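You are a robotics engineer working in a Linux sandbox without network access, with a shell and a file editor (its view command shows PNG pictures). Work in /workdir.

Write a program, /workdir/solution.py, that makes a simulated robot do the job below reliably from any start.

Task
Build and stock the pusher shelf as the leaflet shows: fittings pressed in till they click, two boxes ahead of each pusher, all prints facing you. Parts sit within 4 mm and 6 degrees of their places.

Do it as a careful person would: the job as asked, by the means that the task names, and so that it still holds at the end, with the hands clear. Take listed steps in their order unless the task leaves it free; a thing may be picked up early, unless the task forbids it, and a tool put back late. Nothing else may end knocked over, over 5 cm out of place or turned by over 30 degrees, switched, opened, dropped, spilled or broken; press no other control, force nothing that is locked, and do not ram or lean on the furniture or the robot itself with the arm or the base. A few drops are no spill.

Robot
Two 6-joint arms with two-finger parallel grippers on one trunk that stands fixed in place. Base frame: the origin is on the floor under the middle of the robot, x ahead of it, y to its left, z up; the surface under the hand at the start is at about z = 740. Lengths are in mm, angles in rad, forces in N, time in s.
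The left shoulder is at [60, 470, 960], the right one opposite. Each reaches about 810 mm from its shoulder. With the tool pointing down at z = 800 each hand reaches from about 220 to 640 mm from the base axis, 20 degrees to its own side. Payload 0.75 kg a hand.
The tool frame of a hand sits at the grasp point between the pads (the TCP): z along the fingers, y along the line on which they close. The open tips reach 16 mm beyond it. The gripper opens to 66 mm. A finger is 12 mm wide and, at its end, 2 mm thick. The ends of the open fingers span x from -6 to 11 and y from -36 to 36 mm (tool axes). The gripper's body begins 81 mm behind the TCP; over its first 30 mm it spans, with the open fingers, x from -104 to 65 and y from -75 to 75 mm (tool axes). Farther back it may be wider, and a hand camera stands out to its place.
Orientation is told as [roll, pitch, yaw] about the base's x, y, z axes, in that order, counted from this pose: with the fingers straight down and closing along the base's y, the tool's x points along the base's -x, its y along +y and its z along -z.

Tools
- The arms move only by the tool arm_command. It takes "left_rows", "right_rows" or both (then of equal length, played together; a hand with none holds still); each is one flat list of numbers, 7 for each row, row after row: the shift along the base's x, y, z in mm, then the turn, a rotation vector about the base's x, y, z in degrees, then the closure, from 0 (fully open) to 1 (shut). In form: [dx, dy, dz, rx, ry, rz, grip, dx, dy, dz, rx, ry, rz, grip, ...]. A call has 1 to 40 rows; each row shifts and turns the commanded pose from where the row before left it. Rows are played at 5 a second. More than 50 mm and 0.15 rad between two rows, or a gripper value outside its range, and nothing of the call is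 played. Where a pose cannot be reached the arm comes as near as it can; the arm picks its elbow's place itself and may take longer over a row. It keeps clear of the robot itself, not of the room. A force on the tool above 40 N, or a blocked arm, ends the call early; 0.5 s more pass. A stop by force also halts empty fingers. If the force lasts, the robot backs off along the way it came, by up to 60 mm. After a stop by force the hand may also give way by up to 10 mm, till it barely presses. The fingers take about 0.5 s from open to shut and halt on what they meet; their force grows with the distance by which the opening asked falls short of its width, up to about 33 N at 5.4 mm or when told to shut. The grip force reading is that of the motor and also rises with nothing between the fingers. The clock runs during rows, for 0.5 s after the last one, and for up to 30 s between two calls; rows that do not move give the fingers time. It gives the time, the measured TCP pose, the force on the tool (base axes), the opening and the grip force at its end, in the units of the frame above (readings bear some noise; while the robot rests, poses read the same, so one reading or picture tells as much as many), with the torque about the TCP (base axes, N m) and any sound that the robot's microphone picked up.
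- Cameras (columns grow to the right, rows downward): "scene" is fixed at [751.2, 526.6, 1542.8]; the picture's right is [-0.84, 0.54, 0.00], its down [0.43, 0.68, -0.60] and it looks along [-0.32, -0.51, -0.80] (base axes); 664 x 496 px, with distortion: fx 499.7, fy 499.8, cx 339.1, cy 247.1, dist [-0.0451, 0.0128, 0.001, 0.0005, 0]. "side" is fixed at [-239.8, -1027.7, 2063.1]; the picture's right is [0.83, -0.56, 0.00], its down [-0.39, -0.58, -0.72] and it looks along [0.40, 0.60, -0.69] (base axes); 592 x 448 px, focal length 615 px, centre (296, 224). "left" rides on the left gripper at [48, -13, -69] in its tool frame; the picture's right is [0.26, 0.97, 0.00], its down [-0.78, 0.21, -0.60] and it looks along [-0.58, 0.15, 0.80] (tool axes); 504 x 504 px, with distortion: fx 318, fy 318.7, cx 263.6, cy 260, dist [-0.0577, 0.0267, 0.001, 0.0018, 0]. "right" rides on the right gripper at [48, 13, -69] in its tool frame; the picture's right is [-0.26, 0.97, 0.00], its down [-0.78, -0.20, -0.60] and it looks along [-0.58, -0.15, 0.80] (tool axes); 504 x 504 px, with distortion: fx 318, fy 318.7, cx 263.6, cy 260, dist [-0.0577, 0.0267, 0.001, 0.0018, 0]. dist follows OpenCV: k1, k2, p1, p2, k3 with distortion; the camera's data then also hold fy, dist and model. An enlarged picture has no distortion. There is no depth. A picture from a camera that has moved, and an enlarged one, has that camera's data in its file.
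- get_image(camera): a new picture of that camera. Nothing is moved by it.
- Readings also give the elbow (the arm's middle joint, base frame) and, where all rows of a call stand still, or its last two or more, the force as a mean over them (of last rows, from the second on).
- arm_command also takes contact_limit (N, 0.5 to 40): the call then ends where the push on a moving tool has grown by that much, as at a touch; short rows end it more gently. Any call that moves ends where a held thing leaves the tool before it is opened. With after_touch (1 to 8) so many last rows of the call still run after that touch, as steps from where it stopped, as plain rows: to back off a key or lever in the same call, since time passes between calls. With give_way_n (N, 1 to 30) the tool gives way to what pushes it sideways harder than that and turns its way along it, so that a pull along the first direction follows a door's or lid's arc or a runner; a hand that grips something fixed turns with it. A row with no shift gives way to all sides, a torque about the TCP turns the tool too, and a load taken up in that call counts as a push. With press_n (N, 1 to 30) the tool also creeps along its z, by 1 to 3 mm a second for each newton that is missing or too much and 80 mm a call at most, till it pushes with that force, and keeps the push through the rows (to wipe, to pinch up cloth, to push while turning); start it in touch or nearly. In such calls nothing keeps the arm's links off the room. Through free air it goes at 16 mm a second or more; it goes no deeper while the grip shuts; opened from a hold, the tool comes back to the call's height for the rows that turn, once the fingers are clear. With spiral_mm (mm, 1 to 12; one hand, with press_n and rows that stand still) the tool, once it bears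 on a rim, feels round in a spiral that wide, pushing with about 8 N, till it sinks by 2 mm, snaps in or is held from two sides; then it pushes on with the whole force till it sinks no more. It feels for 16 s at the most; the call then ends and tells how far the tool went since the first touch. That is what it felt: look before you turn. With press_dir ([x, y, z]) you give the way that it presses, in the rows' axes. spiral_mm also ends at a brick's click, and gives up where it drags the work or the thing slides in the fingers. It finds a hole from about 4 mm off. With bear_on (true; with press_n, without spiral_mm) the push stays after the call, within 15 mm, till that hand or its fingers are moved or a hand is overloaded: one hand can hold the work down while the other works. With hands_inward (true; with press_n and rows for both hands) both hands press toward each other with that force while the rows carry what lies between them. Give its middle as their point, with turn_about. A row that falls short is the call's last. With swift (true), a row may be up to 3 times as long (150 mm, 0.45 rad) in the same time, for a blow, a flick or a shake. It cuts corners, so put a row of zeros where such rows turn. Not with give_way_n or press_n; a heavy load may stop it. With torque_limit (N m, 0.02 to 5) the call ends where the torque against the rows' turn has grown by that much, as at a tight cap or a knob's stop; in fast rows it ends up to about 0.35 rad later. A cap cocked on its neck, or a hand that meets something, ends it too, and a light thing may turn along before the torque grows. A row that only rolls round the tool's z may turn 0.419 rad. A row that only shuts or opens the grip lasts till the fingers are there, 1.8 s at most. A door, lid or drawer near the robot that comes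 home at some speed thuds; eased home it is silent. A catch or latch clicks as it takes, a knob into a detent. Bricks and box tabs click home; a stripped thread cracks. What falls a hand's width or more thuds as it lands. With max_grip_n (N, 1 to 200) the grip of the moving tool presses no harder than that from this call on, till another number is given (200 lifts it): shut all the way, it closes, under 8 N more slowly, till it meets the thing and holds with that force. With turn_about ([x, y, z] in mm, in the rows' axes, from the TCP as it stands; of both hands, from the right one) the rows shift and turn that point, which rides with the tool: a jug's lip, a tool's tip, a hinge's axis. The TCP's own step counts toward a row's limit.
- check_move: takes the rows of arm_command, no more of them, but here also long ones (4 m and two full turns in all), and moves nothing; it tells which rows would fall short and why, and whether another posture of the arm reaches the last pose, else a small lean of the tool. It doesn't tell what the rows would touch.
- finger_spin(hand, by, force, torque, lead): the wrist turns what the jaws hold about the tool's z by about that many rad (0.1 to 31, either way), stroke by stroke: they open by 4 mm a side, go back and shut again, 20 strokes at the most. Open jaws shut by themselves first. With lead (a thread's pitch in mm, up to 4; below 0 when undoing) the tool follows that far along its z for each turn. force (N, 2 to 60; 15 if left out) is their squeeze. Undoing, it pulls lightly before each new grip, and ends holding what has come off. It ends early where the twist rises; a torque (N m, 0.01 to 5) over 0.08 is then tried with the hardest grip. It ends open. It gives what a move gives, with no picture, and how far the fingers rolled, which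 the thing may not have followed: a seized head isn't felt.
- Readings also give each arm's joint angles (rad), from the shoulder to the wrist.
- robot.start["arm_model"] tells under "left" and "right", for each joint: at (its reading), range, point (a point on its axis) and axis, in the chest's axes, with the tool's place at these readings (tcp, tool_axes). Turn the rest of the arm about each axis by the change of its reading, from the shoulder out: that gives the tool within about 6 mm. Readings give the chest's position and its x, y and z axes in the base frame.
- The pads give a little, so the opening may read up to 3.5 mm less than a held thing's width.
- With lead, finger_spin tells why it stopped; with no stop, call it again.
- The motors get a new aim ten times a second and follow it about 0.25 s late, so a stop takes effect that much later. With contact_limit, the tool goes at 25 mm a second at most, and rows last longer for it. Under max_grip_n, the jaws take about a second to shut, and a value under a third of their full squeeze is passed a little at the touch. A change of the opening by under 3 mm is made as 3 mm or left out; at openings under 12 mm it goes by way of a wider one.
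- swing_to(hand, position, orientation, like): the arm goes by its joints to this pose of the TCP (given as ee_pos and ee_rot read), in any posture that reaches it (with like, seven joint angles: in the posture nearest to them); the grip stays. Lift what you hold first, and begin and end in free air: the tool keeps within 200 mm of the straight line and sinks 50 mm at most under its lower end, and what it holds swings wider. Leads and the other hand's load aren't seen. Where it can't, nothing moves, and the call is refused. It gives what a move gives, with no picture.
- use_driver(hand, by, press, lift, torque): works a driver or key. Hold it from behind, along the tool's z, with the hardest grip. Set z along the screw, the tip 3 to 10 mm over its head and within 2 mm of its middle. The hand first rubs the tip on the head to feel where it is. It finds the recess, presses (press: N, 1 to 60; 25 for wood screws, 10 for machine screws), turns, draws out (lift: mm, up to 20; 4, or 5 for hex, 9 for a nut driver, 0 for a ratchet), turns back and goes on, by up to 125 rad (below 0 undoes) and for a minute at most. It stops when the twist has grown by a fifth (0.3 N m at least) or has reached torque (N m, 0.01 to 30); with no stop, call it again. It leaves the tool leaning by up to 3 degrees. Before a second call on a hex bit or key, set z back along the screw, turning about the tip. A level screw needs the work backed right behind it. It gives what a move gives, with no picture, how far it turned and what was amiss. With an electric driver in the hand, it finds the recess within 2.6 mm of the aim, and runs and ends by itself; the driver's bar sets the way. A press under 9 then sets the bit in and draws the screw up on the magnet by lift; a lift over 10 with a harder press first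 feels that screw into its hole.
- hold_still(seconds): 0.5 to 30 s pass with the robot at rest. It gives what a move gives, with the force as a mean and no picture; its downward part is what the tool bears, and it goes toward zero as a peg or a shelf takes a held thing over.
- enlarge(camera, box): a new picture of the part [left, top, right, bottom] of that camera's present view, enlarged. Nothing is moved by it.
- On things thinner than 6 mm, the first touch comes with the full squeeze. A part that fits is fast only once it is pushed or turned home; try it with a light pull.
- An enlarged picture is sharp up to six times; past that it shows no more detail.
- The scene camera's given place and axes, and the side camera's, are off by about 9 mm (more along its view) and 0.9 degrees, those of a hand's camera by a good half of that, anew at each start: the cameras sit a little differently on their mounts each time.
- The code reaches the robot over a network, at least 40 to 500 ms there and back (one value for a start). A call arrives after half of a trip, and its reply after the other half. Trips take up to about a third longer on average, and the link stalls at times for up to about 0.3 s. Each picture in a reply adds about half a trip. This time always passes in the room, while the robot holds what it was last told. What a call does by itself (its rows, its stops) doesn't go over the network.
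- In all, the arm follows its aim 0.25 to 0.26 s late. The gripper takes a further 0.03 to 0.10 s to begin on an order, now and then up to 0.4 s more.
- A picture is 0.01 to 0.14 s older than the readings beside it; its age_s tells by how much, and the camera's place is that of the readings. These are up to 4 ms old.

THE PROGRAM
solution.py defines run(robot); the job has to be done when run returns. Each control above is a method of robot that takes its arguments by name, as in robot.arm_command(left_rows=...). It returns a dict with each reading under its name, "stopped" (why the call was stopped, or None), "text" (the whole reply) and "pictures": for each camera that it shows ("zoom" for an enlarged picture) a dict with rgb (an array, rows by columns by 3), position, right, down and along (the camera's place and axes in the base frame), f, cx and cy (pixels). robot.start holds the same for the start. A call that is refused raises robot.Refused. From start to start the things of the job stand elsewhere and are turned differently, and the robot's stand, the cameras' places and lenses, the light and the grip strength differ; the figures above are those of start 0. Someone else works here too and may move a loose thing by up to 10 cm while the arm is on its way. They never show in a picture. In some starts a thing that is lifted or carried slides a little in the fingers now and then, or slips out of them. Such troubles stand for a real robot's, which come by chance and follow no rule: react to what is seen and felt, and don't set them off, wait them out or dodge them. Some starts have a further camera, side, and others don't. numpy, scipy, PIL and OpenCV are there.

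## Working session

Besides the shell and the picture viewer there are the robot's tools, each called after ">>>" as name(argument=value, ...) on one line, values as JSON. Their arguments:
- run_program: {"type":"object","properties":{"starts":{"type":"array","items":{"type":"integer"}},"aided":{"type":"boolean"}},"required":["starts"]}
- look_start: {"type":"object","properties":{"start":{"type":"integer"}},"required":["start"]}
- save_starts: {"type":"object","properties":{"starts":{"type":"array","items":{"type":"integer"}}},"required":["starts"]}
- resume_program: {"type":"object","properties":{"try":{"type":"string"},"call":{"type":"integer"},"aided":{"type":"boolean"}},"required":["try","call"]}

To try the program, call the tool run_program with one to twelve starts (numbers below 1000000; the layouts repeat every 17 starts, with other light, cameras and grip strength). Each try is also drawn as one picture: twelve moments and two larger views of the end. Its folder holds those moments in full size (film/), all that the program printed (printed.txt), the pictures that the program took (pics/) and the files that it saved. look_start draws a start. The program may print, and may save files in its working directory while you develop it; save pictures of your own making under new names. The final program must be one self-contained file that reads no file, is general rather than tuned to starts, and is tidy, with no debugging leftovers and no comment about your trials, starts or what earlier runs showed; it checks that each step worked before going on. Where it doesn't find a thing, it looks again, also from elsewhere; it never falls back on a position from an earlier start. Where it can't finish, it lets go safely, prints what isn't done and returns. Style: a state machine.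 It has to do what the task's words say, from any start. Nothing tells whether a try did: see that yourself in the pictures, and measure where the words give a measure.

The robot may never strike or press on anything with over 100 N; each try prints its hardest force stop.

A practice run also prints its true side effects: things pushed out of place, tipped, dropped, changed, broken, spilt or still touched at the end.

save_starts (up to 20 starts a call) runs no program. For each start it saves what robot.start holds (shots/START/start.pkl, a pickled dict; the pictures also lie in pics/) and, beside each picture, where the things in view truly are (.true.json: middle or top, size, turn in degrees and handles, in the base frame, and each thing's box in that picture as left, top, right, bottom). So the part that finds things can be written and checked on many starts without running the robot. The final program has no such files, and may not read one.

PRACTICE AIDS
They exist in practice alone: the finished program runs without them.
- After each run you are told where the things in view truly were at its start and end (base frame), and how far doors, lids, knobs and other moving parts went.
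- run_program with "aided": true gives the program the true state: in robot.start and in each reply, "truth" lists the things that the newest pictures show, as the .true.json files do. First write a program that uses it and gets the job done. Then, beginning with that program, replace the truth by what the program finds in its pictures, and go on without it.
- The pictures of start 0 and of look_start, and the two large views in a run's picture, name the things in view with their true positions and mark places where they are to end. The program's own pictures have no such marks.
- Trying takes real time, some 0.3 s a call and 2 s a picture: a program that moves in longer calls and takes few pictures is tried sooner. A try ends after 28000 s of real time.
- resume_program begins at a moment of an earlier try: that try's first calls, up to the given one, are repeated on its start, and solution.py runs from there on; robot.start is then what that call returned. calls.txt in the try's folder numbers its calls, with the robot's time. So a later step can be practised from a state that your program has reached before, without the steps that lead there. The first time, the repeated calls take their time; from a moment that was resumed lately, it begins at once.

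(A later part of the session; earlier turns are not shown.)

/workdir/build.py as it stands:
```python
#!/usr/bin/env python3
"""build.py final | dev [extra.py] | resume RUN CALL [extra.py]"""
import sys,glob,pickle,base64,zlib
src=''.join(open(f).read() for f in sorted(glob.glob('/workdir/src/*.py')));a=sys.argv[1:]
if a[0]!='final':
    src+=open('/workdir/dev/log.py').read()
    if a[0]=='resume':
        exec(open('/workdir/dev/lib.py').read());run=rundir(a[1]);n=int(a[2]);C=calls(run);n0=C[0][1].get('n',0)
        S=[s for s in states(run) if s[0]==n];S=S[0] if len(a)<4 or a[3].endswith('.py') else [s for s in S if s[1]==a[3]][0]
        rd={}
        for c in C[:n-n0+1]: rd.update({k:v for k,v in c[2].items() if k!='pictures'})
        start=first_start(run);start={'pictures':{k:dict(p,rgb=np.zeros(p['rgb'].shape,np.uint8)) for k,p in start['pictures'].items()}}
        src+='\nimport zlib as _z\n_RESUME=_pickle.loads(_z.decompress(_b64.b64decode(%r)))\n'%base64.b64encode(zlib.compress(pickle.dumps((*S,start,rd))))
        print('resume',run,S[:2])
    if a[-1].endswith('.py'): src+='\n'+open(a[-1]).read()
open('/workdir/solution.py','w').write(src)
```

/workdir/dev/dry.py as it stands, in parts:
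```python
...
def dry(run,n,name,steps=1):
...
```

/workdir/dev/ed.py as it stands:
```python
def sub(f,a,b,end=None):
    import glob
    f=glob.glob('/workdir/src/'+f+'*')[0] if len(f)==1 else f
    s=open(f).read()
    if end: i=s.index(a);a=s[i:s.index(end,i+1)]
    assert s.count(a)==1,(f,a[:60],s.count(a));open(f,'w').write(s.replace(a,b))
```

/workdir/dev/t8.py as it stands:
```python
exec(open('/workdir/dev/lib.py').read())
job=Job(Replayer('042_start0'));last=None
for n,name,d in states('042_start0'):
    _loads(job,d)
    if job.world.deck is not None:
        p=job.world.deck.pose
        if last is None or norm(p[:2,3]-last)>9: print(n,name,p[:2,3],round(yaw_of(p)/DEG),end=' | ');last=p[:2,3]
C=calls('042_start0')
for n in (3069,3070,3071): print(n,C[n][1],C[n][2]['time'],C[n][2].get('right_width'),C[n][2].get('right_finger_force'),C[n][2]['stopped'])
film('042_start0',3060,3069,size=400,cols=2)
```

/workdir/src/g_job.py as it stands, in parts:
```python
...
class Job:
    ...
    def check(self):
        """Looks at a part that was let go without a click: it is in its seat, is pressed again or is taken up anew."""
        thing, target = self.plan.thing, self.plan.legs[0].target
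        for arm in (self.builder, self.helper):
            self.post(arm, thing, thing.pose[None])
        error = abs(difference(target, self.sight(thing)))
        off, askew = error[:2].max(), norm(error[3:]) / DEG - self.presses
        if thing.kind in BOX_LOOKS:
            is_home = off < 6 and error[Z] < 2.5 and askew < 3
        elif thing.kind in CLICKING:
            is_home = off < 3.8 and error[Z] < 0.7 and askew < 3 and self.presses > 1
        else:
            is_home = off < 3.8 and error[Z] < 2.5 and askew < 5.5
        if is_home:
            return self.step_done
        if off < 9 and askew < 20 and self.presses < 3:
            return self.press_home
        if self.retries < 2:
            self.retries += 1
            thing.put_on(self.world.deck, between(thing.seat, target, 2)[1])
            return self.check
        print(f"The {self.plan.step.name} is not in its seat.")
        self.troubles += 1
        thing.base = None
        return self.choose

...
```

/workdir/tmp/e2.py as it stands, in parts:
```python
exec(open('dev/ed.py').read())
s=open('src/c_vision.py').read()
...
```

```bash
cd /workdir; export OMP_NUM_THREADS=1 OPENBLAS_NUM_THREADS=1; python3 - <<'EOF'
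exec(open('dev/ed.py').read())
sub('g','is_home = off < 6 and error[Z] < 2.5 and askew < 3','is_home = off < 6 and error[Z] < 2 and askew < 3')
EOF
timeout 500 python3 dev/tplan.py "range(17)" | cut -c1-260; cat > tmp/v3.py <<'EOF'
exec(open('/workdir/dev/dry.py').read())
dry('050_start67',562,'press_home',2);dry('050_start73',464,'pick',1);dry('050_start69',933,'insert',1);dry('050_start67',533,'fit_in',1);dry('050_start76',429,'slide_deck',2);dry('050_start76',497,'search',2)
EOF
python3 tmp/v3.py 2>&1 | cut -c1-200; cat tmp/t8.py
```

```text
0 6s tr>r27 te>r34 DECKr41:23(476,-90,-90) tr33/0t0 tr30/0t5 tr24/15t10 di>l19 di27/15 diH15/23 diH16/15 DRAGl40 diH19/0 fe34/0 te31/8 te>l22 te26/15 pu34/0 pu>l20 pu24/23 or34/0 or>l23 or27/15 st32/0t50 fl26/0t0
1 7s tr>r20 or>r30 tr>r21 te>r34 tr>r31 DECKl41:15(501,24,-88) DECKr41:23(500,-105,-90) tr33/0t0 tr29/0t5 tr20/8t15 di>l19 di34/0 diH14/23 diH17/15 DRAGl35 diH18/8 fe17/15 te30/8 te>l26 te30/8 pu34/0 pu>l30 pu34/0 or34/0 or>l27 or34/0 st16/30t50 fl24/0t0
2 5s tr>r34 tr>r12 DECKr36:0(564,-88,-94) DECKr41:0(524,-120,-90) tr32/0t0 tr27/0t5 trp15/8t20 di>l18 di33/0 diH14/23 di>l22 di31/8 di>l15 di27/15 fe34/0 te29/8 te>l16 te29/8 pu34/0 pu>l30 pu34/0 or34/0 or>l30 or34/0 st32/0t50 fl26/0t0
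3 5s tr>r33 DECKl41:15(531,19,-90) DECKr41:30(488,-90,-90) tr33/0t0 tr29/0t5 tr19/15t20 di>l18 di29/15 diH14/23 diH16/15 diH20/0 fe29/15 te>l24 te28/15 te>r26 te30/8 pu34/0 pu>l26 pu30/8 or34/0 or>l30 or34/0 st30/8NOTOUCH fl26/0t0
4 5s tr>r34 tr>r28 DECKr41:15(560,-165,-89) tr31/0t10 tr28/8t10 trp15/0t20 di>l20 di33/0 diH15/23 di>l23 di31/8 DRAGl15 diH9/15 fe32/0 te29/8 te>l25 te29/8 pu34/0 pu>l30 pu34/0 or34/0 or>l30 or34/0 st32/0NOTOUCH fl26/0t0
5 6s tr>r17 tr>r30 pu>r34 tr>r32 DECKl41:23(582,20,-88) DECKl41:45(580,-14,-88) DECKr36:15(572,-180,-90) tr31/0t10 tr24/0t10 trp15/0t20 diH15/23 diH18/23 diH14/15 diH18/8 fe15/23 te28/8 te>l25 te29/8 pu34/0 pu>l10 pu34/0 or34/0 or>l30 or34/0 st16/23t50 fl23/0t
6 5s tr>r26 tr>r32 tr>r34 DECKr36:15(548,-150,-90) tr31/0t10 tr28/8t5 tr21/15t20 di>l20 di33/0 di>l20 di31/8 diH14/30 diH10/23 fe24/23 te29/8 te>l24 te28/15 pu34/0 pu>l26 pu30/8 or34/0 or>l26 or30/8 st26/15t50 fl26/0t0
7 8s tr>r34 tr>r26 pu>r34 DECKl41:0(488,60,-85) DECKl41:15(457,-16,-88) DECKr41:0(440,-60,-90) tr34/0t0 tr30/0t5 trp16/8t15 diH14/23 diH17/15 diH20/0 diH17/0 fe28/15 te31/8 te>l23 te31/8 pu34/0 pu>l24 pu34/0 or34/0 or>l24 or30/0 st27/15NOTOUCH fl26/0t0
9 5s tr>r16 tr>r12 tr>r33 DECKl41:38(560,28,-90) DECKr36:38(582,-183,-90) tr30/0t10 tr21/8t10 tr17/15t20 diH15/23 diH18/23 diH14/15 DRAGl20 diH18/8 fe18/15 te28/15 te>l24 te28/15 pu33/0 pu>l29 pu33/0 or34/0 or25/23 st21/23t50 fl25/0t0
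8 13s tr>r23 tr>r27 or>r34 te>r34 tr>r22 DECKl9:15(590,32,-3) DECKl9:30(596,-12,-3) DECKr25:8(620,-195,-76) DECKr41:15(596,-210,-90) tr29/0t10 trp18/0t10 tr17/15t20 diH15/23 diH18/23 di>l24 di31/8 diH15/15 fe20/15 te28/15 te>l24 te28/15 pu34/0 pu30/8 or34/0 or
11 7s tr>r34 tr>r33 DECKr9:8(536,-15,-160) DECKr36:0(536,-15,-104) DECKr41:15(500,-105,-89) tr33/0t0 tr29/0t5 tr18/8t15 diH14/23 di>l23 di31/0 diH17/15 diH14/15 fe27/15 te28/15 te>l26 te30/8 pu34/0 pu>l30 pu34/0 or34/0 or>l30 or34/0 st27/8t50 fl26/0t0
10 10s tr>r20 pu>r34 tr>r34 DECKr25:8(512,-60,-66) DECKr41:15(488,-90,-89) tr33/0t0 tr29/0t5 trp15/8t20 diH14/23 diH17/15 diH19/0 DRAGl20 diH19/0 fe33/0 te30/8 te>l21 te25/15 pu34/0 pu>l19 pu23/23 or34/0 or>l22 or26/15 st32/0NOTOUCH fl26/0t0
12 7s tr>r30 tr>r33 DECKr9:15(536,-45,-161) DECKr36:0(536,-45,-94) DECKr41:8(500,-105,-89) tr33/0t0 tr28/0t5 tr17/8t15 diH14/23 diH18/23 diH16/8 diH13/15 fe22/23 te30/8 te>l20 te24/23 pu34/0 pu>l20 pu24/23 or34/0 or>l22 or34/0 st24/15t50 fl26/0t0
13 6s te>r34 tr>r24 tr>r30 DECKl41:38(484,-68,-90) DECKr41:0(476,-90,-90) tr33/0t0 tr30/0t5 tr18/8t10 di>l20 di34/0 di>l20 di31/8 diH10/23 diH12/23 fe31/8 te30/8 te>l20 te24/15 pu34/0 pu>l23 pu27/15 or34/0 or>l22 or26/15 st31/8t50 fl26/0t0
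15 6s pu>r34 tr>r17 tr>r24 tr>r29 DECKl41:30(545,15,-94) DECKr36:15(536,-135,-90) tr32/0t0 tr27/0t5 tr19/15t15 diH14/23 di>l23 di29/8 diH18/23 di>l24 di28/15 fe24/23 te29/8 te>l20 te24/15 pu34/0 pu>l20 pu24/23 or34/0 or>l20 or24/23 st25/15t50 fl26/0t0
16 5s tr>r27 tr>r25 DECKr41:15(488,-90,-89) tr32/0t0 tr29/0t5 tr>r19 tr23/15t20 di>l18 di34/0 di>l18 di32/8 diH14/23 diH17/15 fe28/15 te30/8 te>l21 te25/15 pu34/0 pu>l20 pu24/23 or34/0 or>l19 or23/23 st28/8t50 fl26/0t0
14 20s tr>r21 tr>r28 te>r34 tr>r24 DECKl41:30(599,34,-146) DECKl41:45(598,-10,-146) DECKl41:45(597,-44,-146) DECKr9:23(596,-90,-127) DECKr36:15(548,-150,-90) tr31/0t10 tr25/8t5 tr18/15t20 di>l19 di27/15 diH15/23 diH14/15 diH15/8 fe15/23 te29/8 te>l21 te25/23 p
050_start67 press_home trouble the fingertips do not get over the divider
050_start67 recover -> check 0s [array([403.,  94., 974.]), array([496., -50., 841.])]
050_start73 pick trouble the left hand has missed the divider
050_start69 insert trouble the deck is not where it was
050_start67 fit_in trouble the deck is not where it was
050_start76 slide_deck -> choose 1s [array([ 322.,  390., 1050.]), array([552., -54., 867.])]
050_start76 choose -> reach 0s [array([ 322.,  390., 1050.]), array([552., -54., 867.])]
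050_start76 search -> choose 60s [array([ 327.,  401., 1042.]), array([ 325., -400., 1042.])]
050_start76 choose -> reach 0s [array([ 327.,  401., 1042.]), array([ 325., -400., 1042.])]
def _STOP(job):
    job.TROUBLES=12
```

```bash
cd /workdir; ./build.py dev tmp/t8.py; rm -rf tmp/src_053; cp -r src tmp/src_053; python3 -c "
import ast;ast.parse(open('solution.py').read())"; df -h /workdir | tail -1; du -sh runs
```

```text
/dev/vda        252G   15G   67G  18% /
9.6G	runs
```

>>> run_program(starts=[95,96,97,98,99,100,101,102,103,104,105,106])

```text
start 95: the program ran to its end; ended at 1742 s after 1102 calls; force stops 0; side effects: none; picture: runs/053_start95/film.png
truly, at the start (base frame, mm): pusher shelf deck middle [569.0, 12.0, 748.0], turned 8.0 degrees; eye cream box middle [357.0, 192.0, 781.0], turned -100.0 degrees; eye cream box middle [278.0, -285.0, 781.0], turned -180.0 degrees; neck cream box middle [331.0, 275.0, 781.0], turned 115.0 degrees; neck cream box middle [410.0, -140.0, 781.0], turned 82.0 degrees; hand cream box middle [304.0, 348.0, 781.0], turned 155.0 degrees; hand cream box middle [544.0, -268.0, 781.0], turned 163.0 degrees; price strip middle [298.0, 18.0, 764.0], turned -90.0 degrees; lane divider middle [486.0, 173.0, 745.0], turned 91.0 degrees; lane divider middle [679.0, 348.0, 745.0], turned -10.0 degrees; lane divider middle [547.0, 262.0, 745.0], turned 65.0 degrees; lane divider middle [560.0, 371.0, 745.0], turned -54.0 degrees; front fence middle [338.0, 17.0, 771.0], turned -90.0 degrees; pusher track middle [609.0, -147.0, 750.0], turned -106.0 degrees; pusher track middle [442.0, -207.0, 750.0], turned -96.0 degrees; pusher track middle [390.0, -339.0, 751.0], turned -49.0 degrees
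truly, at the end (base frame, mm): pusher shelf deck middle [483.0, -97.0, 748.0], turned -90.0 degrees; eye cream box middle [431.0, -26.0, 802.0], turned -90.0 degrees; eye cream box middle [458.0, -26.0, 801.0], turned -90.0 degrees; neck cream box middle [430.0, -83.0, 801.0], turned -90.0 degrees; neck cream box middle [458.0, -84.0, 801.0], turned -90.0 degrees; hand cream box middle [430.0, -138.0, 801.0], turned -90.0 degrees; hand cream box middle [458.0, -141.0, 801.0], turned -90.0 degrees; price strip middle [402.0, -82.0, 764.0], turned -90.0 degrees; lane divider middle [492.0, 1.0, 773.0], turned 90.0 degrees; lane divider middle [491.0, -167.0, 773.0], turned 90.0 degrees; lane divider middle [492.0, -111.0, 773.0], turned 89.0 degrees; lane divider middle [492.0, -55.0, 773.0], turned -90.0 degrees; front fence middle [414.0, -82.0, 773.0], turned -90.0 degrees; pusher track middle [491.0, -139.0, 762.0], turned -90.0 degrees; pusher track middle [492.0, -83.0, 762.0], turned -90.0 degrees; pusher track middle [492.0, -27.0, 762.0], turned -90.0 degrees
The right track is in.
The middle track is in.
The left track is in.
The divider 1 is in.
The divider 2 is in.
The divider 3 is in.
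The divider 4 is in.
Trouble: the fence does not go in
The fence is in.
The first teal box is in.
The second teal box is in.
The first purple box is in.
The second purple box is in.
The first orange box is in.
The second orange box is in.
The price strip is in.
The flag is in.
The shelf is built and stocked.

start 96: the program ran to its end; ended at 1635 s after 984 calls; force stops 0; side effects: none; picture: runs/053_start96/film.png
truly, at the start (base frame, mm): pusher shelf deck middle [546.0, 15.0, 748.0], turned -170.0 degrees; eye cream box middle [303.0, 223.0, 781.0], turned -13.0 degrees; eye cream box middle [322.0, -111.0, 781.0], turned 175.0 degrees; neck cream box middle [380.0, 233.0, 781.0], turned 38.0 degrees; neck cream box middle [274.0, 35.0, 781.0], turned -101.0 degrees; hand cream box middle [530.0, 289.0, 781.0], turned -17.0 degrees; hand cream box middle [330.0, -238.0, 781.0], turned -85.0 degrees; price strip middle [325.0, 82.0, 764.0], turned -91.0 degrees; lane divider middle [523.0, 186.0, 745.0], turned 89.0 degrees; lane divider middle [509.0, 234.0, 762.0], turned -91.0 degrees; lane divider middle [480.0, 391.0, 745.0], turned -79.0 degrees; lane divider middle [614.0, 361.0, 745.0], turned -9.0 degrees; front fence middle [365.0, 82.0, 771.0], turned -91.0 degrees; pusher track middle [466.0, -152.0, 750.0], turned -97.0 degrees; pusher track middle [547.0, -226.0, 750.0], turned -92.0 degrees; pusher track middle [471.0, -332.0, 751.0], turned -146.0 degrees
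truly, at the end (base frame, mm): pusher shelf deck middle [488.0, -93.0, 748.0], turned -90.0 degrees; eye cream box middle [435.0, -25.0, 801.0], turned -90.0 degrees; eye cream box middle [463.0, -25.0, 801.0], turned -90.0 degrees; neck cream box middle [435.0, -80.0, 801.0], turned -90.0 degrees; neck cream box middle [463.0, -79.0, 801.0], turned -90.0 degrees; hand cream box middle [435.0, -135.0, 801.0], turned -90.0 degrees; hand cream box middle [463.0, -134.0, 801.0], turned -90.0 degrees; price strip middle [407.0, -79.0, 764.0], turned -90.0 degrees; lane divider middle [497.0, -51.0, 773.0], turned 90.0 degrees; lane divider middle [497.0, -107.0, 773.0], turned 90.0 degrees; lane divider middle [497.0, 5.0, 773.0], turned 90.0 degrees; lane divider middle [497.0, -163.0, 773.0], turned 90.0 degrees; front fence middle [419.0, -79.0, 773.0], turned -90.0 degrees; pusher track middle [497.0, -23.0, 762.0], turned -90.0 degrees; pusher track middle [497.0, -135.0, 762.0], turned -90.0 degrees; pusher track middle [497.0, -79.0, 762.0], turned -90.0 degrees
The right track is in.
The middle track is in.
The left track is in.
The divider 1 is in.
Trouble: the right arm has no free way
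The divider 3 is in.
The divider 2 is in.
The divider 4 is in.
The fence is in.
The first teal box is in.
The second teal box is in.
The first purple box is in.
The second purple box is in.
The first orange box is in.
The second orange box is in.
The price strip is in.
The flag is in.
The shelf is built and stocked.

start 97: the program ran to its end; ended at 1987 s after 1027 calls; force stops 0; side effects: none; picture: runs/053_start97/film.png
truly, at the start (base frame, mm): pusher shelf deck middle [529.0, -1.0, 748.0], turned -180.0 degrees; eye cream box middle [385.0, 262.0, 781.0], turned 113.0 degrees; eye cream box middle [359.0, -299.0, 781.0], turned 92.0 degrees; neck cream box middle [446.0, 219.0, 781.0], turned -63.0 degrees; neck cream box middle [377.0, -159.0, 781.0], turned 77.0 degrees; hand cream box middle [315.0, 301.0, 781.0], turned -172.0 degrees; hand cream box middle [306.0, -98.0, 781.0], turned 141.0 degrees; price strip middle [308.0, 113.0, 764.0], turned -84.0 degrees; lane divider middle [366.0, 381.0, 745.0], turned 102.0 degrees; lane divider middle [558.0, 247.0, 745.0], turned 70.0 degrees; lane divider middle [571.0, 145.0, 745.0], turned -88.0 degrees; lane divider middle [595.0, 352.0, 745.0], turned 86.0 degrees; front fence middle [347.0, 117.0, 771.0], turned -84.0 degrees; pusher track middle [529.0, -132.0, 750.0], turned -96.0 degrees; pusher track middle [497.0, -217.0, 750.0], turned -116.0 degrees; pusher track middle [471.0, -303.0, 750.0], turned -91.0 degrees
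truly, at the end (base frame, mm): pusher shelf deck middle [505.0, -101.0, 748.0], turned -89.0 degrees; eye cream box middle [451.0, -30.0, 801.0], turned -89.0 degrees; eye cream box middle [479.0, -31.0, 801.0], turned -89.0 degrees; neck cream box middle [451.0, -89.0, 801.0], turned -89.0 degrees; neck cream box middle [479.0, -88.0, 801.0], turned -89.0 degrees; hand cream box middle [452.0, -145.0, 801.0], turned -89.0 degrees; hand cream box middle [480.0, -144.0, 801.0], turned -89.0 degrees; price strip middle [423.0, -88.0, 764.0], turned -89.0 degrees; lane divider middle [513.0, -59.0, 773.0], turned -89.0 degrees; lane divider middle [513.0, -115.0, 773.0], turned 91.0 degrees; lane divider middle [514.0, -171.0, 773.0], turned -89.0 degrees; lane divider middle [512.0, -3.0, 773.0], turned 91.0 degrees; front fence middle [435.0, -89.0, 773.0], turned -89.0 degrees; pusher track middle [514.0, -143.0, 762.0], turned -89.0 degrees; pusher track middle [513.0, -87.0, 762.0], turned -89.0 degrees; pusher track middle [512.0, -31.0, 762.0], turned -89.0 degrees
The right track is in.
The middle track is in.
The left track is in.
Trouble: the divider has left the left hand
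The divider 1 is in.
The divider 2 is in.
The divider 3 is in.
The divider 4 is in.
The fence is in.
The first teal box is in.
The second teal box is in.
The first purple box is in.
The second purple box is in.
The first orange box is in.
The second orange box is in.
The price strip is in.
The flag is in.
The shelf is built and stocked.

start 98: the program ran to its end; ended at 2047 s after 982 calls; force stops 0; side effects: none; picture: runs/053_start98/film.png
truly, at the start (base frame, mm): pusher shelf deck middle [525.0, 28.0, 748.0], turned -90.0 degrees; eye cream box middle [394.0, 300.0, 781.0], turned -17.0 degrees; eye cream box middle [477.0, -146.0, 781.0], turned 49.0 degrees; neck cream box middle [330.0, 379.0, 781.0], turned -11.0 degrees; neck cream box middle [346.0, -163.0, 781.0], turned -122.0 degrees; hand cream box middle [400.0, 377.0, 781.0], turned 6.0 degrees; hand cream box middle [370.0, -253.0, 781.0], turned -92.0 degrees; price strip middle [286.0, 49.0, 764.0], turned -91.0 degrees; lane divider middle [592.0, 191.0, 762.0], turned -72.0 degrees; lane divider middle [347.0, 208.0, 745.0], turned 111.0 degrees; lane divider middle [517.0, 286.0, 762.0], turned -113.0 degrees; lane divider middle [722.0, 341.0, 745.0], turned -80.0 degrees; front fence middle [326.0, 48.0, 771.0], turned -91.0 degrees; pusher track middle [590.0, -153.0, 750.0], turned 84.0 degrees; pusher track middle [578.0, -227.0, 750.0], turned -89.0 degrees; pusher track middle [473.0, -310.0, 750.0], turned -67.0 degrees
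truly, at the end (base frame, mm): pusher shelf deck middle [482.0, -91.0, 748.0], turned -91.0 degrees; eye cream box middle [429.0, -20.0, 801.0], turned -91.0 degrees; eye cream box middle [457.0, -20.0, 801.0], turned -91.0 degrees; neck cream box middle [429.0, -78.0, 801.0], turned -91.0 degrees; neck cream box middle [457.0, -77.0, 801.0], turned -91.0 degrees; hand cream box middle [428.0, -131.0, 802.0], turned -91.0 degrees; hand cream box middle [456.0, -133.0, 802.0], turned -91.0 degrees; price strip middle [400.0, -75.0, 764.0], turned -91.0 degrees; lane divider middle [489.0, -161.0, 773.0], turned -91.0 degrees; lane divider middle [491.0, 7.0, 773.0], turned -91.0 degrees; lane divider middle [490.0, -105.0, 773.0], turned -91.0 degrees; lane divider middle [491.0, -49.0, 773.0], turned -91.0 degrees; front fence middle [413.0, -76.0, 773.0], turned -91.0 degrees; pusher track middle [490.0, -77.0, 762.0], turned -91.0 degrees; pusher track middle [491.0, -21.0, 762.0], turned -91.0 degrees; pusher track middle [490.0, -133.0, 762.0], turned -91.0 degrees
The right track is in.
The middle track is in.
Trouble: the track has left the right hand
The left track is in.
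The divider 3 is in.
The divider 4 is in.
The divider 1 is in.
The divider 2 is in.
The fence is in.
The first teal box is in.
The second teal box is in.
The first purple box is in.
The second purple box is in.
The first orange box is in.
The second orange box is in.
The price strip is in.
The flag is in.
The shelf is built and stocked.

start 99: the program ran to its end; ended at 2059 s after 1116 calls; force stops 1, the hardest at 40 N; side effects: none; picture: runs/053_start99/film.png
truly, at the start (base frame, mm): pusher shelf deck middle [601.0, 80.0, 748.0], turned -146.0 degrees; eye cream box middle [477.0, 416.0, 781.0], turned -91.0 degrees; eye cream box middle [366.0, -208.0, 781.0], turned -149.0 degrees; neck cream box middle [391.0, 411.0, 781.0], turned 127.0 degrees; neck cream box middle [351.0, -67.0, 781.0], turned 157.0 degrees; hand cream box middle [396.0, 293.0, 781.0], turned -96.0 degrees; hand cream box middle [416.0, -153.0, 781.0], turned -1.0 degrees; price strip middle [341.0, 151.0, 764.0], turned -88.0 degrees; lane divider middle [581.0, 245.0, 762.0], turned -90.0 degrees; lane divider middle [669.0, 300.0, 745.0], turned 104.0 degrees; lane divider middle [501.0, 305.0, 745.0], turned -82.0 degrees; lane divider middle [607.0, 413.0, 745.0], turned 75.0 degrees; front fence middle [381.0, 152.0, 771.0], turned -88.0 degrees; pusher track middle [607.0, -123.0, 750.0], turned -85.0 degrees; pusher track middle [609.0, -181.0, 750.0], turned 92.0 degrees; pusher track middle [611.0, -289.0, 751.0], turned -55.0 degrees
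truly, at the end (base frame, mm): pusher shelf deck middle [532.0, -147.0, 748.0], turned -87.0 degrees; eye cream box middle [475.0, -82.0, 801.0], turned -87.0 degrees; eye cream box middle [503.0, -78.0, 801.0], turned -87.0 degrees; neck cream box middle [478.0, -135.0, 801.0], turned -87.0 degrees; neck cream box middle [506.0, -133.0, 801.0], turned -87.0 degrees; hand cream box middle [482.0, -193.0, 801.0], turned -87.0 degrees; hand cream box middle [510.0, -190.0, 801.0], turned -87.0 degrees; price strip middle [450.0, -137.0, 764.0], turned -87.0 degrees; lane divider middle [542.0, -160.0, 773.0], turned 93.0 degrees; lane divider middle [545.0, -216.0, 773.0], turned 93.0 degrees; lane divider middle [535.0, -48.0, 773.0], turned -87.0 degrees; lane divider middle [538.0, -104.0, 773.0], turned -87.0 degrees; front fence middle [463.0, -137.0, 773.0], turned -87.0 degrees; pusher track middle [537.0, -76.0, 762.0], turned -87.0 degrees; pusher track middle [540.0, -132.0, 762.0], turned -87.0 degrees; pusher track middle [543.0, -188.0, 762.0], turned -87.0 degrees
The right track is in.
The middle track is in.
The left track is in.
The divider 3 is in.
The divider 1 is in.
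The divider 2 is in.
The divider 4 is in.
The fence is in.
The first teal box is in.
The second teal box is in.
Trouble: the right arm was stopped: stopped in row 8 (right hand): the force on the tool passed its limit at 40 N (the readings are from after the stop); the commanded pose is now the measured one
The first purple box is in.
The second purple box is in.
Trouble: the right hand has missed the orange
The first orange box is in.
The second orange box is in.
The price strip is in.
The flag is in.
The shelf is built and stocked.

start 100: the program ran to its end; ended at 1685 s after 956 calls; force stops 0; side effects: none; picture: runs/053_start100/film.png
truly, at the start (base frame, mm): pusher shelf deck middle [545.0, 51.0, 748.0], turned -96.0 degrees; eye cream box middle [348.0, 386.0, 781.0], turned 127.0 degrees; eye cream box middle [377.0, -259.0, 781.0], turned 63.0 degrees; neck cream box middle [410.0, 313.0, 781.0], turned 97.0 degrees; neck cream box middle [445.0, -124.0, 781.0], turned -149.0 degrees; hand cream box middle [347.0, 290.0, 781.0], turned 55.0 degrees; hand cream box middle [406.0, -187.0, 781.0], turned -156.0 degrees; price strip middle [350.0, 87.0, 764.0], turned -92.0 degrees; lane divider middle [575.0, 207.0, 762.0], turned -86.0 degrees; lane divider middle [581.0, 241.0, 762.0], turned -90.0 degrees; lane divider middle [546.0, 297.0, 745.0], turned 112.0 degrees; lane divider middle [521.0, 392.0, 745.0], turned 103.0 degrees; front fence middle [390.0, 86.0, 771.0], turned -92.0 degrees; pusher track middle [573.0, -132.0, 750.0], turned -94.0 degrees; pusher track middle [609.0, -199.0, 750.0], turned -97.0 degrees; pusher track middle [475.0, -325.0, 751.0], turned 152.0 degrees
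truly, at the end (base frame, mm): pusher shelf deck middle [535.0, -136.0, 748.0], turned -89.0 degrees; eye cream box middle [480.0, -67.0, 802.0], turned -89.0 degrees; eye cream box middle [508.0, -67.0, 801.0], turned -89.0 degrees; neck cream box middle [481.0, -124.0, 801.0], turned -89.0 degrees; neck cream box middle [509.0, -123.0, 801.0], turned -89.0 degrees; hand cream box middle [483.0, -177.0, 801.0], turned -89.0 degrees; hand cream box middle [511.0, -177.0, 801.0], turned -89.0 degrees; price strip middle [453.0, -123.0, 764.0], turned -89.0 degrees; lane divider middle [543.0, -150.0, 773.0], turned 91.0 degrees; lane divider middle [545.0, -206.0, 773.0], turned 91.0 degrees; lane divider middle [542.0, -94.0, 773.0], turned 92.0 degrees; lane divider middle [541.0, -38.0, 773.0], turned -89.0 degrees; front fence middle [465.0, -124.0, 773.0], turned -89.0 degrees; pusher track middle [544.0, -178.0, 762.0], turned -89.0 degrees; pusher track middle [541.0, -66.0, 762.0], turned -89.0 degrees; pusher track middle [543.0, -122.0, 762.0], turned -88.0 degrees
The right track is in.
The middle track is in.
The left track is in.
The divider 1 is in.
The divider 3 is in.
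The divider 4 is in.
The divider 2 is in.
The fence is in.
The first teal box is in.
The second teal box is in.
The first purple box is in.
The second purple box is in.
The first orange box is in.
The second orange box is in.
The price strip is in.
The flag is in.
The shelf is built and stocked.

start 101: the program ran to its end; ended at 1634 s after 931 calls; force stops 0; side effects: none; picture: runs/053_start101/film.png
truly, at the start (base frame, mm): pusher shelf deck middle [495.0, 16.0, 748.0], turned -84.0 degrees; eye cream box middle [310.0, 260.0, 781.0], turned 75.0 degrees; eye cream box middle [310.0, -283.0, 781.0], turned 137.0 degrees; neck cream box middle [352.0, 359.0, 781.0], turned 41.0 degrees; neck cream box middle [376.0, -278.0, 781.0], turned -102.0 degrees; hand cream box middle [412.0, 239.0, 781.0], turned 166.0 degrees; hand cream box middle [348.0, -174.0, 781.0], turned -43.0 degrees; price strip middle [300.0, 81.0, 764.0], turned -88.0 degrees; lane divider middle [514.0, 168.0, 762.0], turned -93.0 degrees; lane divider middle [532.0, 214.0, 762.0], turned -90.0 degrees; lane divider middle [622.0, 374.0, 745.0], turned 92.0 degrees; lane divider middle [570.0, 288.0, 745.0], turned 103.0 degrees; front fence middle [340.0, 82.0, 771.0], turned -88.0 degrees; pusher track middle [556.0, -143.0, 750.0], turned -87.0 degrees; pusher track middle [594.0, -196.0, 750.0], turned 88.0 degrees; pusher track middle [635.0, -266.0, 750.0], turned 105.0 degrees
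truly, at the end (base frame, mm): pusher shelf deck middle [476.0, -90.0, 748.0], turned -90.0 degrees; eye cream box middle [423.0, -22.0, 802.0], turned -89.0 degrees; eye cream box middle [451.0, -19.0, 801.0], turned -89.0 degrees; neck cream box middle [423.0, -78.0, 801.0], turned -90.0 degrees; neck cream box middle [451.0, -75.0, 801.0], turned -90.0 degrees; hand cream box middle [424.0, -132.0, 801.0], turned -90.0 degrees; hand cream box middle [452.0, -131.0, 801.0], turned -90.0 degrees; price strip middle [395.0, -76.0, 764.0], turned -90.0 degrees; lane divider middle [486.0, -160.0, 773.0], turned -90.0 degrees; lane divider middle [485.0, -104.0, 773.0], turned -90.0 degrees; lane divider middle [485.0, -48.0, 773.0], turned 90.0 degrees; lane divider middle [484.0, 8.0, 773.0], turned 91.0 degrees; front fence middle [407.0, -77.0, 773.0], turned -90.0 degrees; pusher track middle [485.0, -132.0, 762.0], turned -90.0 degrees; pusher track middle [485.0, -76.0, 762.0], turned -90.0 degrees; pusher track middle [484.0, -20.0, 762.0], turned -89.0 degrees
The right track is in.
The middle track is in.
The left track is in.
The divider 3 is in.
The divider 4 is in.
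The divider 1 is in.
The divider 2 is in.
The fence is in.
The first teal box is in.
The second teal box is in.
The first purple box is in.
The second purple box is in.
The first orange box is in.
The second orange box is in.
The price strip is in.
The flag is in.
The shelf is built and stocked.

start 102: the program ran to its end; ended at 1790 s after 932 calls; force stops 0; side effects: none; picture: runs/053_start102/film.png
truly, at the start (base frame, mm): pusher shelf deck middle [493.0, -25.0, 748.0], turned -90.0 degrees; eye cream box middle [364.0, 176.0, 781.0], turned -174.0 degrees; eye cream box middle [455.0, -206.0, 781.0], turned -36.0 degrees; neck cream box middle [609.0, 360.0, 781.0], turned 85.0 degrees; neck cream box middle [392.0, -316.0, 781.0], turned 159.0 degrees; hand cream box middle [335.0, 313.0, 781.0], turned 103.0 degrees; hand cream box middle [294.0, -343.0, 781.0], turned -167.0 degrees; price strip middle [288.0, -48.0, 764.0], turned -84.0 degrees; lane divider middle [557.0, 194.0, 745.0], turned 132.0 degrees; lane divider middle [629.0, 57.0, 745.0], turned -3.0 degrees; lane divider middle [411.0, 274.0, 745.0], turned 162.0 degrees; lane divider middle [533.0, 292.0, 762.0], turned -86.0 degrees; front fence middle [328.0, -44.0, 771.0], turned -84.0 degrees; pusher track middle [585.0, -178.0, 750.0], turned 97.0 degrees; pusher track middle [570.0, -254.0, 750.0], turned -96.0 degrees; pusher track middle [498.0, -364.0, 751.0], turned -155.0 degrees
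truly, at the end (base frame, mm): pusher shelf deck middle [469.0, -93.0, 748.0], turned -89.0 degrees; eye cream box middle [415.0, -26.0, 801.0], turned -89.0 degrees; eye cream box middle [443.0, -24.0, 801.0], turned -89.0 degrees; neck cream box middle [415.0, -82.0, 801.0], turned -89.0 degrees; neck cream box middle [443.0, -81.0, 801.0], turned -89.0 degrees; hand cream box middle [416.0, -135.0, 802.0], turned -89.0 degrees; hand cream box middle [444.0, -133.0, 801.0], turned -89.0 degrees; price strip middle [387.0, -81.0, 764.0], turned -89.0 degrees; lane divider middle [477.0, -51.0, 773.0], turned 91.0 degrees; lane divider middle [478.0, -163.0, 773.0], turned 91.0 degrees; lane divider middle [476.0, 5.0, 773.0], turned 91.0 degrees; lane divider middle [477.0, -107.0, 773.0], turned 91.0 degrees; front fence middle [399.0, -81.0, 773.0], turned -89.0 degrees; pusher track middle [477.0, -79.0, 762.0], turned -89.0 degrees; pusher track middle [476.0, -23.0, 762.0], turned -89.0 degrees; pusher track middle [478.0, -135.0, 762.0], turned -89.0 degrees
The right track is in.
The middle track is in.
The left track is in.
The divider 3 is in.
The divider 1 is in.
The divider 2 is in.
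Trouble: the left arm cannot reach that far
Trouble: the left arm cannot reach that far
The divider 4 is in.
The fence is in.
The first teal box is in.
The second teal box is in.
The first purple box is in.
The second purple box is in.
The first orange box is in.
The second orange box is in.
The price strip is in.
The flag is in.
The shelf is built and stocked.

start 103: the program ran to its end; ended at 1856 s after 1017 calls; force stops 0; side effects: none; picture: runs/053_start103/film.png
truly, at the start (base frame, mm): pusher shelf deck middle [503.0, 118.0, 748.0], turned -88.0 degrees; eye cream box middle [415.0, 391.0, 781.0], turned 82.0 degrees; eye cream box middle [410.0, -163.0, 781.0], turned 177.0 degrees; neck cream box middle [308.0, 331.0, 781.0], turned 152.0 degrees; neck cream box middle [291.0, -79.0, 781.0], turned -126.0 degrees; hand cream box middle [626.0, 361.0, 781.0], turned 167.0 degrees; hand cream box middle [398.0, -114.0, 781.0], turned 2.0 degrees; price strip middle [331.0, 148.0, 764.0], turned -92.0 degrees; lane divider middle [597.0, 297.0, 762.0], turned -91.0 degrees; lane divider middle [644.0, 133.0, 745.0], turned 4.0 degrees; lane divider middle [636.0, 480.0, 745.0], turned 80.0 degrees; lane divider middle [318.0, 461.0, 745.0], turned 54.0 degrees; front fence middle [371.0, 146.0, 771.0], turned -92.0 degrees; pusher track middle [534.0, -51.0, 750.0], turned -98.0 degrees; pusher track middle [586.0, -121.0, 750.0], turned 84.0 degrees; pusher track middle [567.0, -235.0, 751.0], turned -126.0 degrees
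truly, at the end (base frame, mm): pusher shelf deck middle [497.0, -107.0, 748.0], turned -90.0 degrees; eye cream box middle [443.0, -37.0, 801.0], turned -90.0 degrees; eye cream box middle [471.0, -35.0, 801.0], turned -90.0 degrees; neck cream box middle [444.0, -95.0, 801.0], turned -90.0 degrees; neck cream box middle [472.0, -95.0, 801.0], turned -90.0 degrees; hand cream box middle [444.0, -150.0, 801.0], turned -90.0 degrees; hand cream box middle [472.0, -148.0, 801.0], turned -90.0 degrees; price strip middle [416.0, -93.0, 764.0], turned -90.0 degrees; lane divider middle [506.0, -177.0, 773.0], turned -90.0 degrees; lane divider middle [505.0, -121.0, 773.0], turned 90.0 degrees; lane divider middle [505.0, -65.0, 773.0], turned 90.0 degrees; lane divider middle [505.0, -9.0, 773.0], turned -90.0 degrees; front fence middle [428.0, -94.0, 773.0], turned -90.0 degrees; pusher track middle [505.0, -149.0, 762.0], turned -90.0 degrees; pusher track middle [505.0, -37.0, 762.0], turned -90.0 degrees; pusher track middle [505.0, -93.0, 762.0], turned -90.0 degrees
Trouble: the stand and the boxes are not all to be seen
The right track is in.
The middle track is in.
The left track is in.
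The divider 1 is in.
The divider 4 is in.
The divider 2 is in.
The divider 3 is in.
The fence is in.
The first teal box is in.
The second teal box is in.
The first purple box is in.
The second purple box is in.
The first orange box is in.
The second orange box is in.
The price strip is in.
The flag is in.
The shelf is built and stocked.

start 104: the program ran to its end; ended at 1745 s after 998 calls; force stops 0; side effects: none; picture: runs/053_start104/film.png
truly, at the start (base frame, mm): pusher shelf deck middle [563.0, -88.0, 748.0], turned -179.0 degrees; eye cream box middle [690.0, 228.0, 781.0], turned 90.0 degrees; eye cream box middle [489.0, -354.0, 781.0], turned 37.0 degrees; neck cream box middle [330.0, 235.0, 781.0], turned -15.0 degrees; neck cream box middle [366.0, -291.0, 781.0], turned -84.0 degrees; hand cream box middle [431.0, 305.0, 781.0], turned 48.0 degrees; hand cream box middle [304.0, -256.0, 781.0], turned 12.0 degrees; price strip middle [347.0, -54.0, 764.0], turned -96.0 degrees; lane divider middle [598.0, 121.0, 762.0], turned -97.0 degrees; lane divider middle [345.0, 141.0, 745.0], turned 87.0 degrees; lane divider middle [628.0, 76.0, 762.0], turned -92.0 degrees; lane divider middle [473.0, 214.0, 762.0], turned -88.0 degrees; front fence middle [387.0, -58.0, 771.0], turned -96.0 degrees; pusher track middle [375.0, -406.0, 750.0], turned -64.0 degrees; pusher track middle [518.0, -258.0, 750.0], turned 124.0 degrees; pusher track middle [651.0, -305.0, 750.0], turned 18.0 degrees
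truly, at the end (base frame, mm): pusher shelf deck middle [520.0, -120.0, 748.0], turned -87.0 degrees; eye cream box middle [463.0, -52.0, 801.0], turned -87.0 degrees; eye cream box middle [491.0, -52.0, 801.0], turned -87.0 degrees; neck cream box middle [466.0, -109.0, 801.0], turned -87.0 degrees; neck cream box middle [494.0, -105.0, 801.0], turned -87.0 degrees; hand cream box middle [469.0, -164.0, 801.0], turned -87.0 degrees; hand cream box middle [497.0, -161.0, 801.0], turned -87.0 degrees; price strip middle [438.0, -111.0, 764.0], turned -87.0 degrees; lane divider middle [529.0, -133.0, 773.0], turned -87.0 degrees; lane divider middle [523.0, -21.0, 773.0], turned 93.0 degrees; lane divider middle [526.0, -77.0, 773.0], turned 93.0 degrees; lane divider middle [532.0, -189.0, 773.0], turned 93.0 degrees; front fence middle [450.0, -110.0, 773.0], turned -87.0 degrees; pusher track middle [525.0, -49.0, 762.0], turned -87.0 degrees; pusher track middle [531.0, -161.0, 762.0], turned -87.0 degrees; pusher track middle [528.0, -105.0, 762.0], turned -87.0 degrees
The right track is in.
The middle track is in.
The left track is in.
The divider 4 is in.
The divider 1 is in.
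The divider 3 is in.
The divider 2 is in.
The fence is in.
The first teal box is in.
The second teal box is in.
The first purple box is in.
The second purple box is in.
The first orange box is in.
The second orange box is in.
The price strip is in.
The flag is in.
The shelf is built and stocked.

start 105: the program ran to its end; ended at 1622 s after 971 calls; force stops 0; side effects: none; picture: runs/053_start105/film.png
truly, at the start (base frame, mm): pusher shelf deck middle [551.0, 65.0, 748.0], turned -159.0 degrees; eye cream box middle [345.0, 322.0, 781.0], turned 14.0 degrees; eye cream box middle [269.0, -154.0, 781.0], turned 86.0 degrees; neck cream box middle [277.0, 317.0, 781.0], turned -56.0 degrees; neck cream box middle [318.0, -169.0, 781.0], turned 103.0 degrees; hand cream box middle [282.0, 235.0, 781.0], turned 168.0 degrees; hand cream box middle [270.0, -21.0, 781.0], turned -78.0 degrees; price strip middle [321.0, 55.0, 764.0], turned -90.0 degrees; lane divider middle [570.0, 233.0, 745.0], turned -87.0 degrees; lane divider middle [580.0, 380.0, 745.0], turned 103.0 degrees; lane divider middle [531.0, 287.0, 762.0], turned -90.0 degrees; lane divider middle [455.0, 318.0, 747.0], turned -96.0 degrees; front fence middle [361.0, 55.0, 771.0], turned -90.0 degrees; pusher track middle [497.0, -149.0, 750.0], turned 89.0 degrees; pusher track middle [593.0, -333.0, 751.0], turned 177.0 degrees; pusher track middle [457.0, -327.0, 750.0], turned 97.0 degrees
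truly, at the end (base frame, mm): pusher shelf deck middle [486.0, -92.0, 748.0], turned -88.0 degrees; eye cream box middle [459.0, -22.0, 801.0], turned -88.0 degrees; eye cream box middle [431.0, -25.0, 801.0], turned -88.0 degrees; neck cream box middle [433.0, -81.0, 801.0], turned -88.0 degrees; neck cream box middle [461.0, -77.0, 801.0], turned -88.0 degrees; hand cream box middle [435.0, -137.0, 801.0], turned -88.0 degrees; hand cream box middle [463.0, -136.0, 801.0], turned -88.0 degrees; price strip middle [404.0, -82.0, 764.0], turned -88.0 degrees; lane divider middle [491.0, 6.0, 773.0], turned -88.0 degrees; lane divider middle [498.0, -162.0, 773.0], turned 92.0 degrees; lane divider middle [495.0, -106.0, 773.0], turned 92.0 degrees; lane divider middle [493.0, -50.0, 773.0], turned 92.0 degrees; front fence middle [417.0, -81.0, 773.0], turned -88.0 degrees; pusher track middle [494.0, -78.0, 762.0], turned -88.0 degrees; pusher track middle [492.0, -22.0, 762.0], turned -88.0 degrees; pusher track middle [497.0, -134.0, 762.0], turned -88.0 degrees
The right track is in.
The middle track is in.
The left track is in.
The divider 3 is in.
The divider 1 is in.
The divider 2 is in.
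The divider 4 is in.
The fence is in.
The first teal box is in.
The second teal box is in.
The first purple box is in.
The second purple box is in.
The first orange box is in.
The second orange box is in.
The price strip is in.
The flag is in.
The shelf is built and stocked.

start 106: the program ran to its end; ended at 2012 s after 929 calls; force stops 0; side effects: none; picture: runs/053_start106/film.png
truly, at the start (base frame, mm): pusher shelf deck middle [564.0, -68.0, 748.0], turned -93.0 degrees; eye cream box middle [314.0, 235.0, 781.0], turned 94.0 degrees; eye cream box middle [295.0, -350.0, 781.0], turned 99.0 degrees; neck cream box middle [438.0, 301.0, 781.0], turned -83.0 degrees; neck cream box middle [367.0, -356.0, 781.0], turned 80.0 degrees; hand cream box middle [518.0, 307.0, 781.0], turned 13.0 degrees; hand cream box middle [328.0, -230.0, 781.0], turned 49.0 degrees; price strip middle [364.0, -16.0, 764.0], turned -83.0 degrees; lane divider middle [408.0, 187.0, 745.0], turned 6.0 degrees; lane divider middle [561.0, 117.0, 762.0], turned -77.0 degrees; lane divider middle [636.0, 254.0, 745.0], turned -2.0 degrees; lane divider middle [525.0, 216.0, 762.0], turned -95.0 degrees; front fence middle [404.0, -11.0, 771.0], turned -83.0 degrees; pusher track middle [495.0, -227.0, 750.0], turned -91.0 degrees; pusher track middle [633.0, -321.0, 750.0], turned 135.0 degrees; pusher track middle [465.0, -427.0, 751.0], turned 160.0 degrees
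truly, at the end (base frame, mm): pusher shelf deck middle [553.0, -167.0, 748.0], turned -89.0 degrees; eye cream box middle [499.0, -98.0, 801.0], turned -89.0 degrees; eye cream box middle [527.0, -95.0, 801.0], turned -89.0 degrees; neck cream box middle [500.0, -154.0, 801.0], turned -89.0 degrees; neck cream box middle [528.0, -155.0, 801.0], turned -89.0 degrees; hand cream box middle [500.0, -207.0, 801.0], turned -89.0 degrees; hand cream box middle [528.0, -210.0, 801.0], turned -89.0 degrees; price strip middle [471.0, -153.0, 764.0], turned -89.0 degrees; lane divider middle [560.0, -69.0, 773.0], turned 90.0 degrees; lane divider middle [562.0, -181.0, 773.0], turned 91.0 degrees; lane divider middle [561.0, -125.0, 773.0], turned 90.0 degrees; lane divider middle [562.0, -237.0, 773.0], turned -90.0 degrees; front fence middle [484.0, -154.0, 773.0], turned -89.0 degrees; pusher track middle [562.0, -209.0, 762.0], turned -90.0 degrees; pusher track middle [561.0, -97.0, 762.0], turned -89.0 degrees; pusher track middle [561.0, -153.0, 762.0], turned -90.0 degrees
The right track is in.
The middle track is in.
The left track is in.
The divider 4 is in.
The divider 1 is in.
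The divider 3 is in.
The divider 2 is in.
The fence is in.
The first teal box is in.
The second teal box is in.
The first purple box is in.
The second purple box is in.
The first orange box is in.
The second orange box is in.
The price strip is in.
The flag is in.
The shelf is built and stocked.
```

```bash
cd /workdir; ls; wc -l src/*; diff -r src tmp/src_053 && echo same; cat build.py; cat tmp/t8.py; ls runs | tail -15
```

```text
build.py
dev
lib
mk.sh
pics
runs
shots
solution.py
src
start0
tmp
   163 src/a_geometry.py
   317 src/b_shapes.py
   534 src/c_vision.py
   241 src/d_arm.py
   488 src/e_plan.py
   222 src/f_eyes.py
   598 src/g_job.py
  2563 total
same
#!/usr/bin/env python3
"""build.py final | dev [extra.py] | resume RUN CALL [extra.py]"""
import sys,glob,pickle,base64,zlib
src=''.join(open(f).read() for f in sorted(glob.glob('/workdir/src/*.py')));a=sys.argv[1:]
if a[0]!='final':
    src+=open('/workdir/dev/log.py').read()
    if a[0]=='resume':
        exec(open('/workdir/dev/lib.py').read());run=rundir(a[1]);n=int(a[2]);C=calls(run);n0=C[0][1].get('n',0)
        S=[s for s in states(run) if s[0]==n];S=S[0] if len(a)<4 or a[3].endswith('.py') else [s for s in S if s[1]==a[3]][0]
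        rd={}
        for c in C[:n-n0+1]: rd.update({k:v for k,v in c[2].items() if k!='pictures'})
        start=first_start(run);start={'pictures':{k:dict(p,rgb=np.zeros(p['rgb'].shape,np.uint8)) for k,p in start['pictures'].items()}}
        src+='\nimport zlib as _z\n_RESUME=_pickle.loads(_z.decompress(_b64.b64decode(%r)))\n'%base64.b64encode(zlib.compress(pickle.dumps((*S,start,rd))))
        print('resume',run,S[:2])
    if a[-1].endswith('.py'): src+='\n'+open(a[-1]).read()
open('/workdir/solution.py','w').write(src)
def _STOP(job):
    job.TROUBLES=12
052_start90
052_start91
052_start92
053_start100
053_start101
053_start102
053_start103
053_start104
053_start105
053_start106
053_start95
053_start96
053_start97
053_start98
053_start99
```

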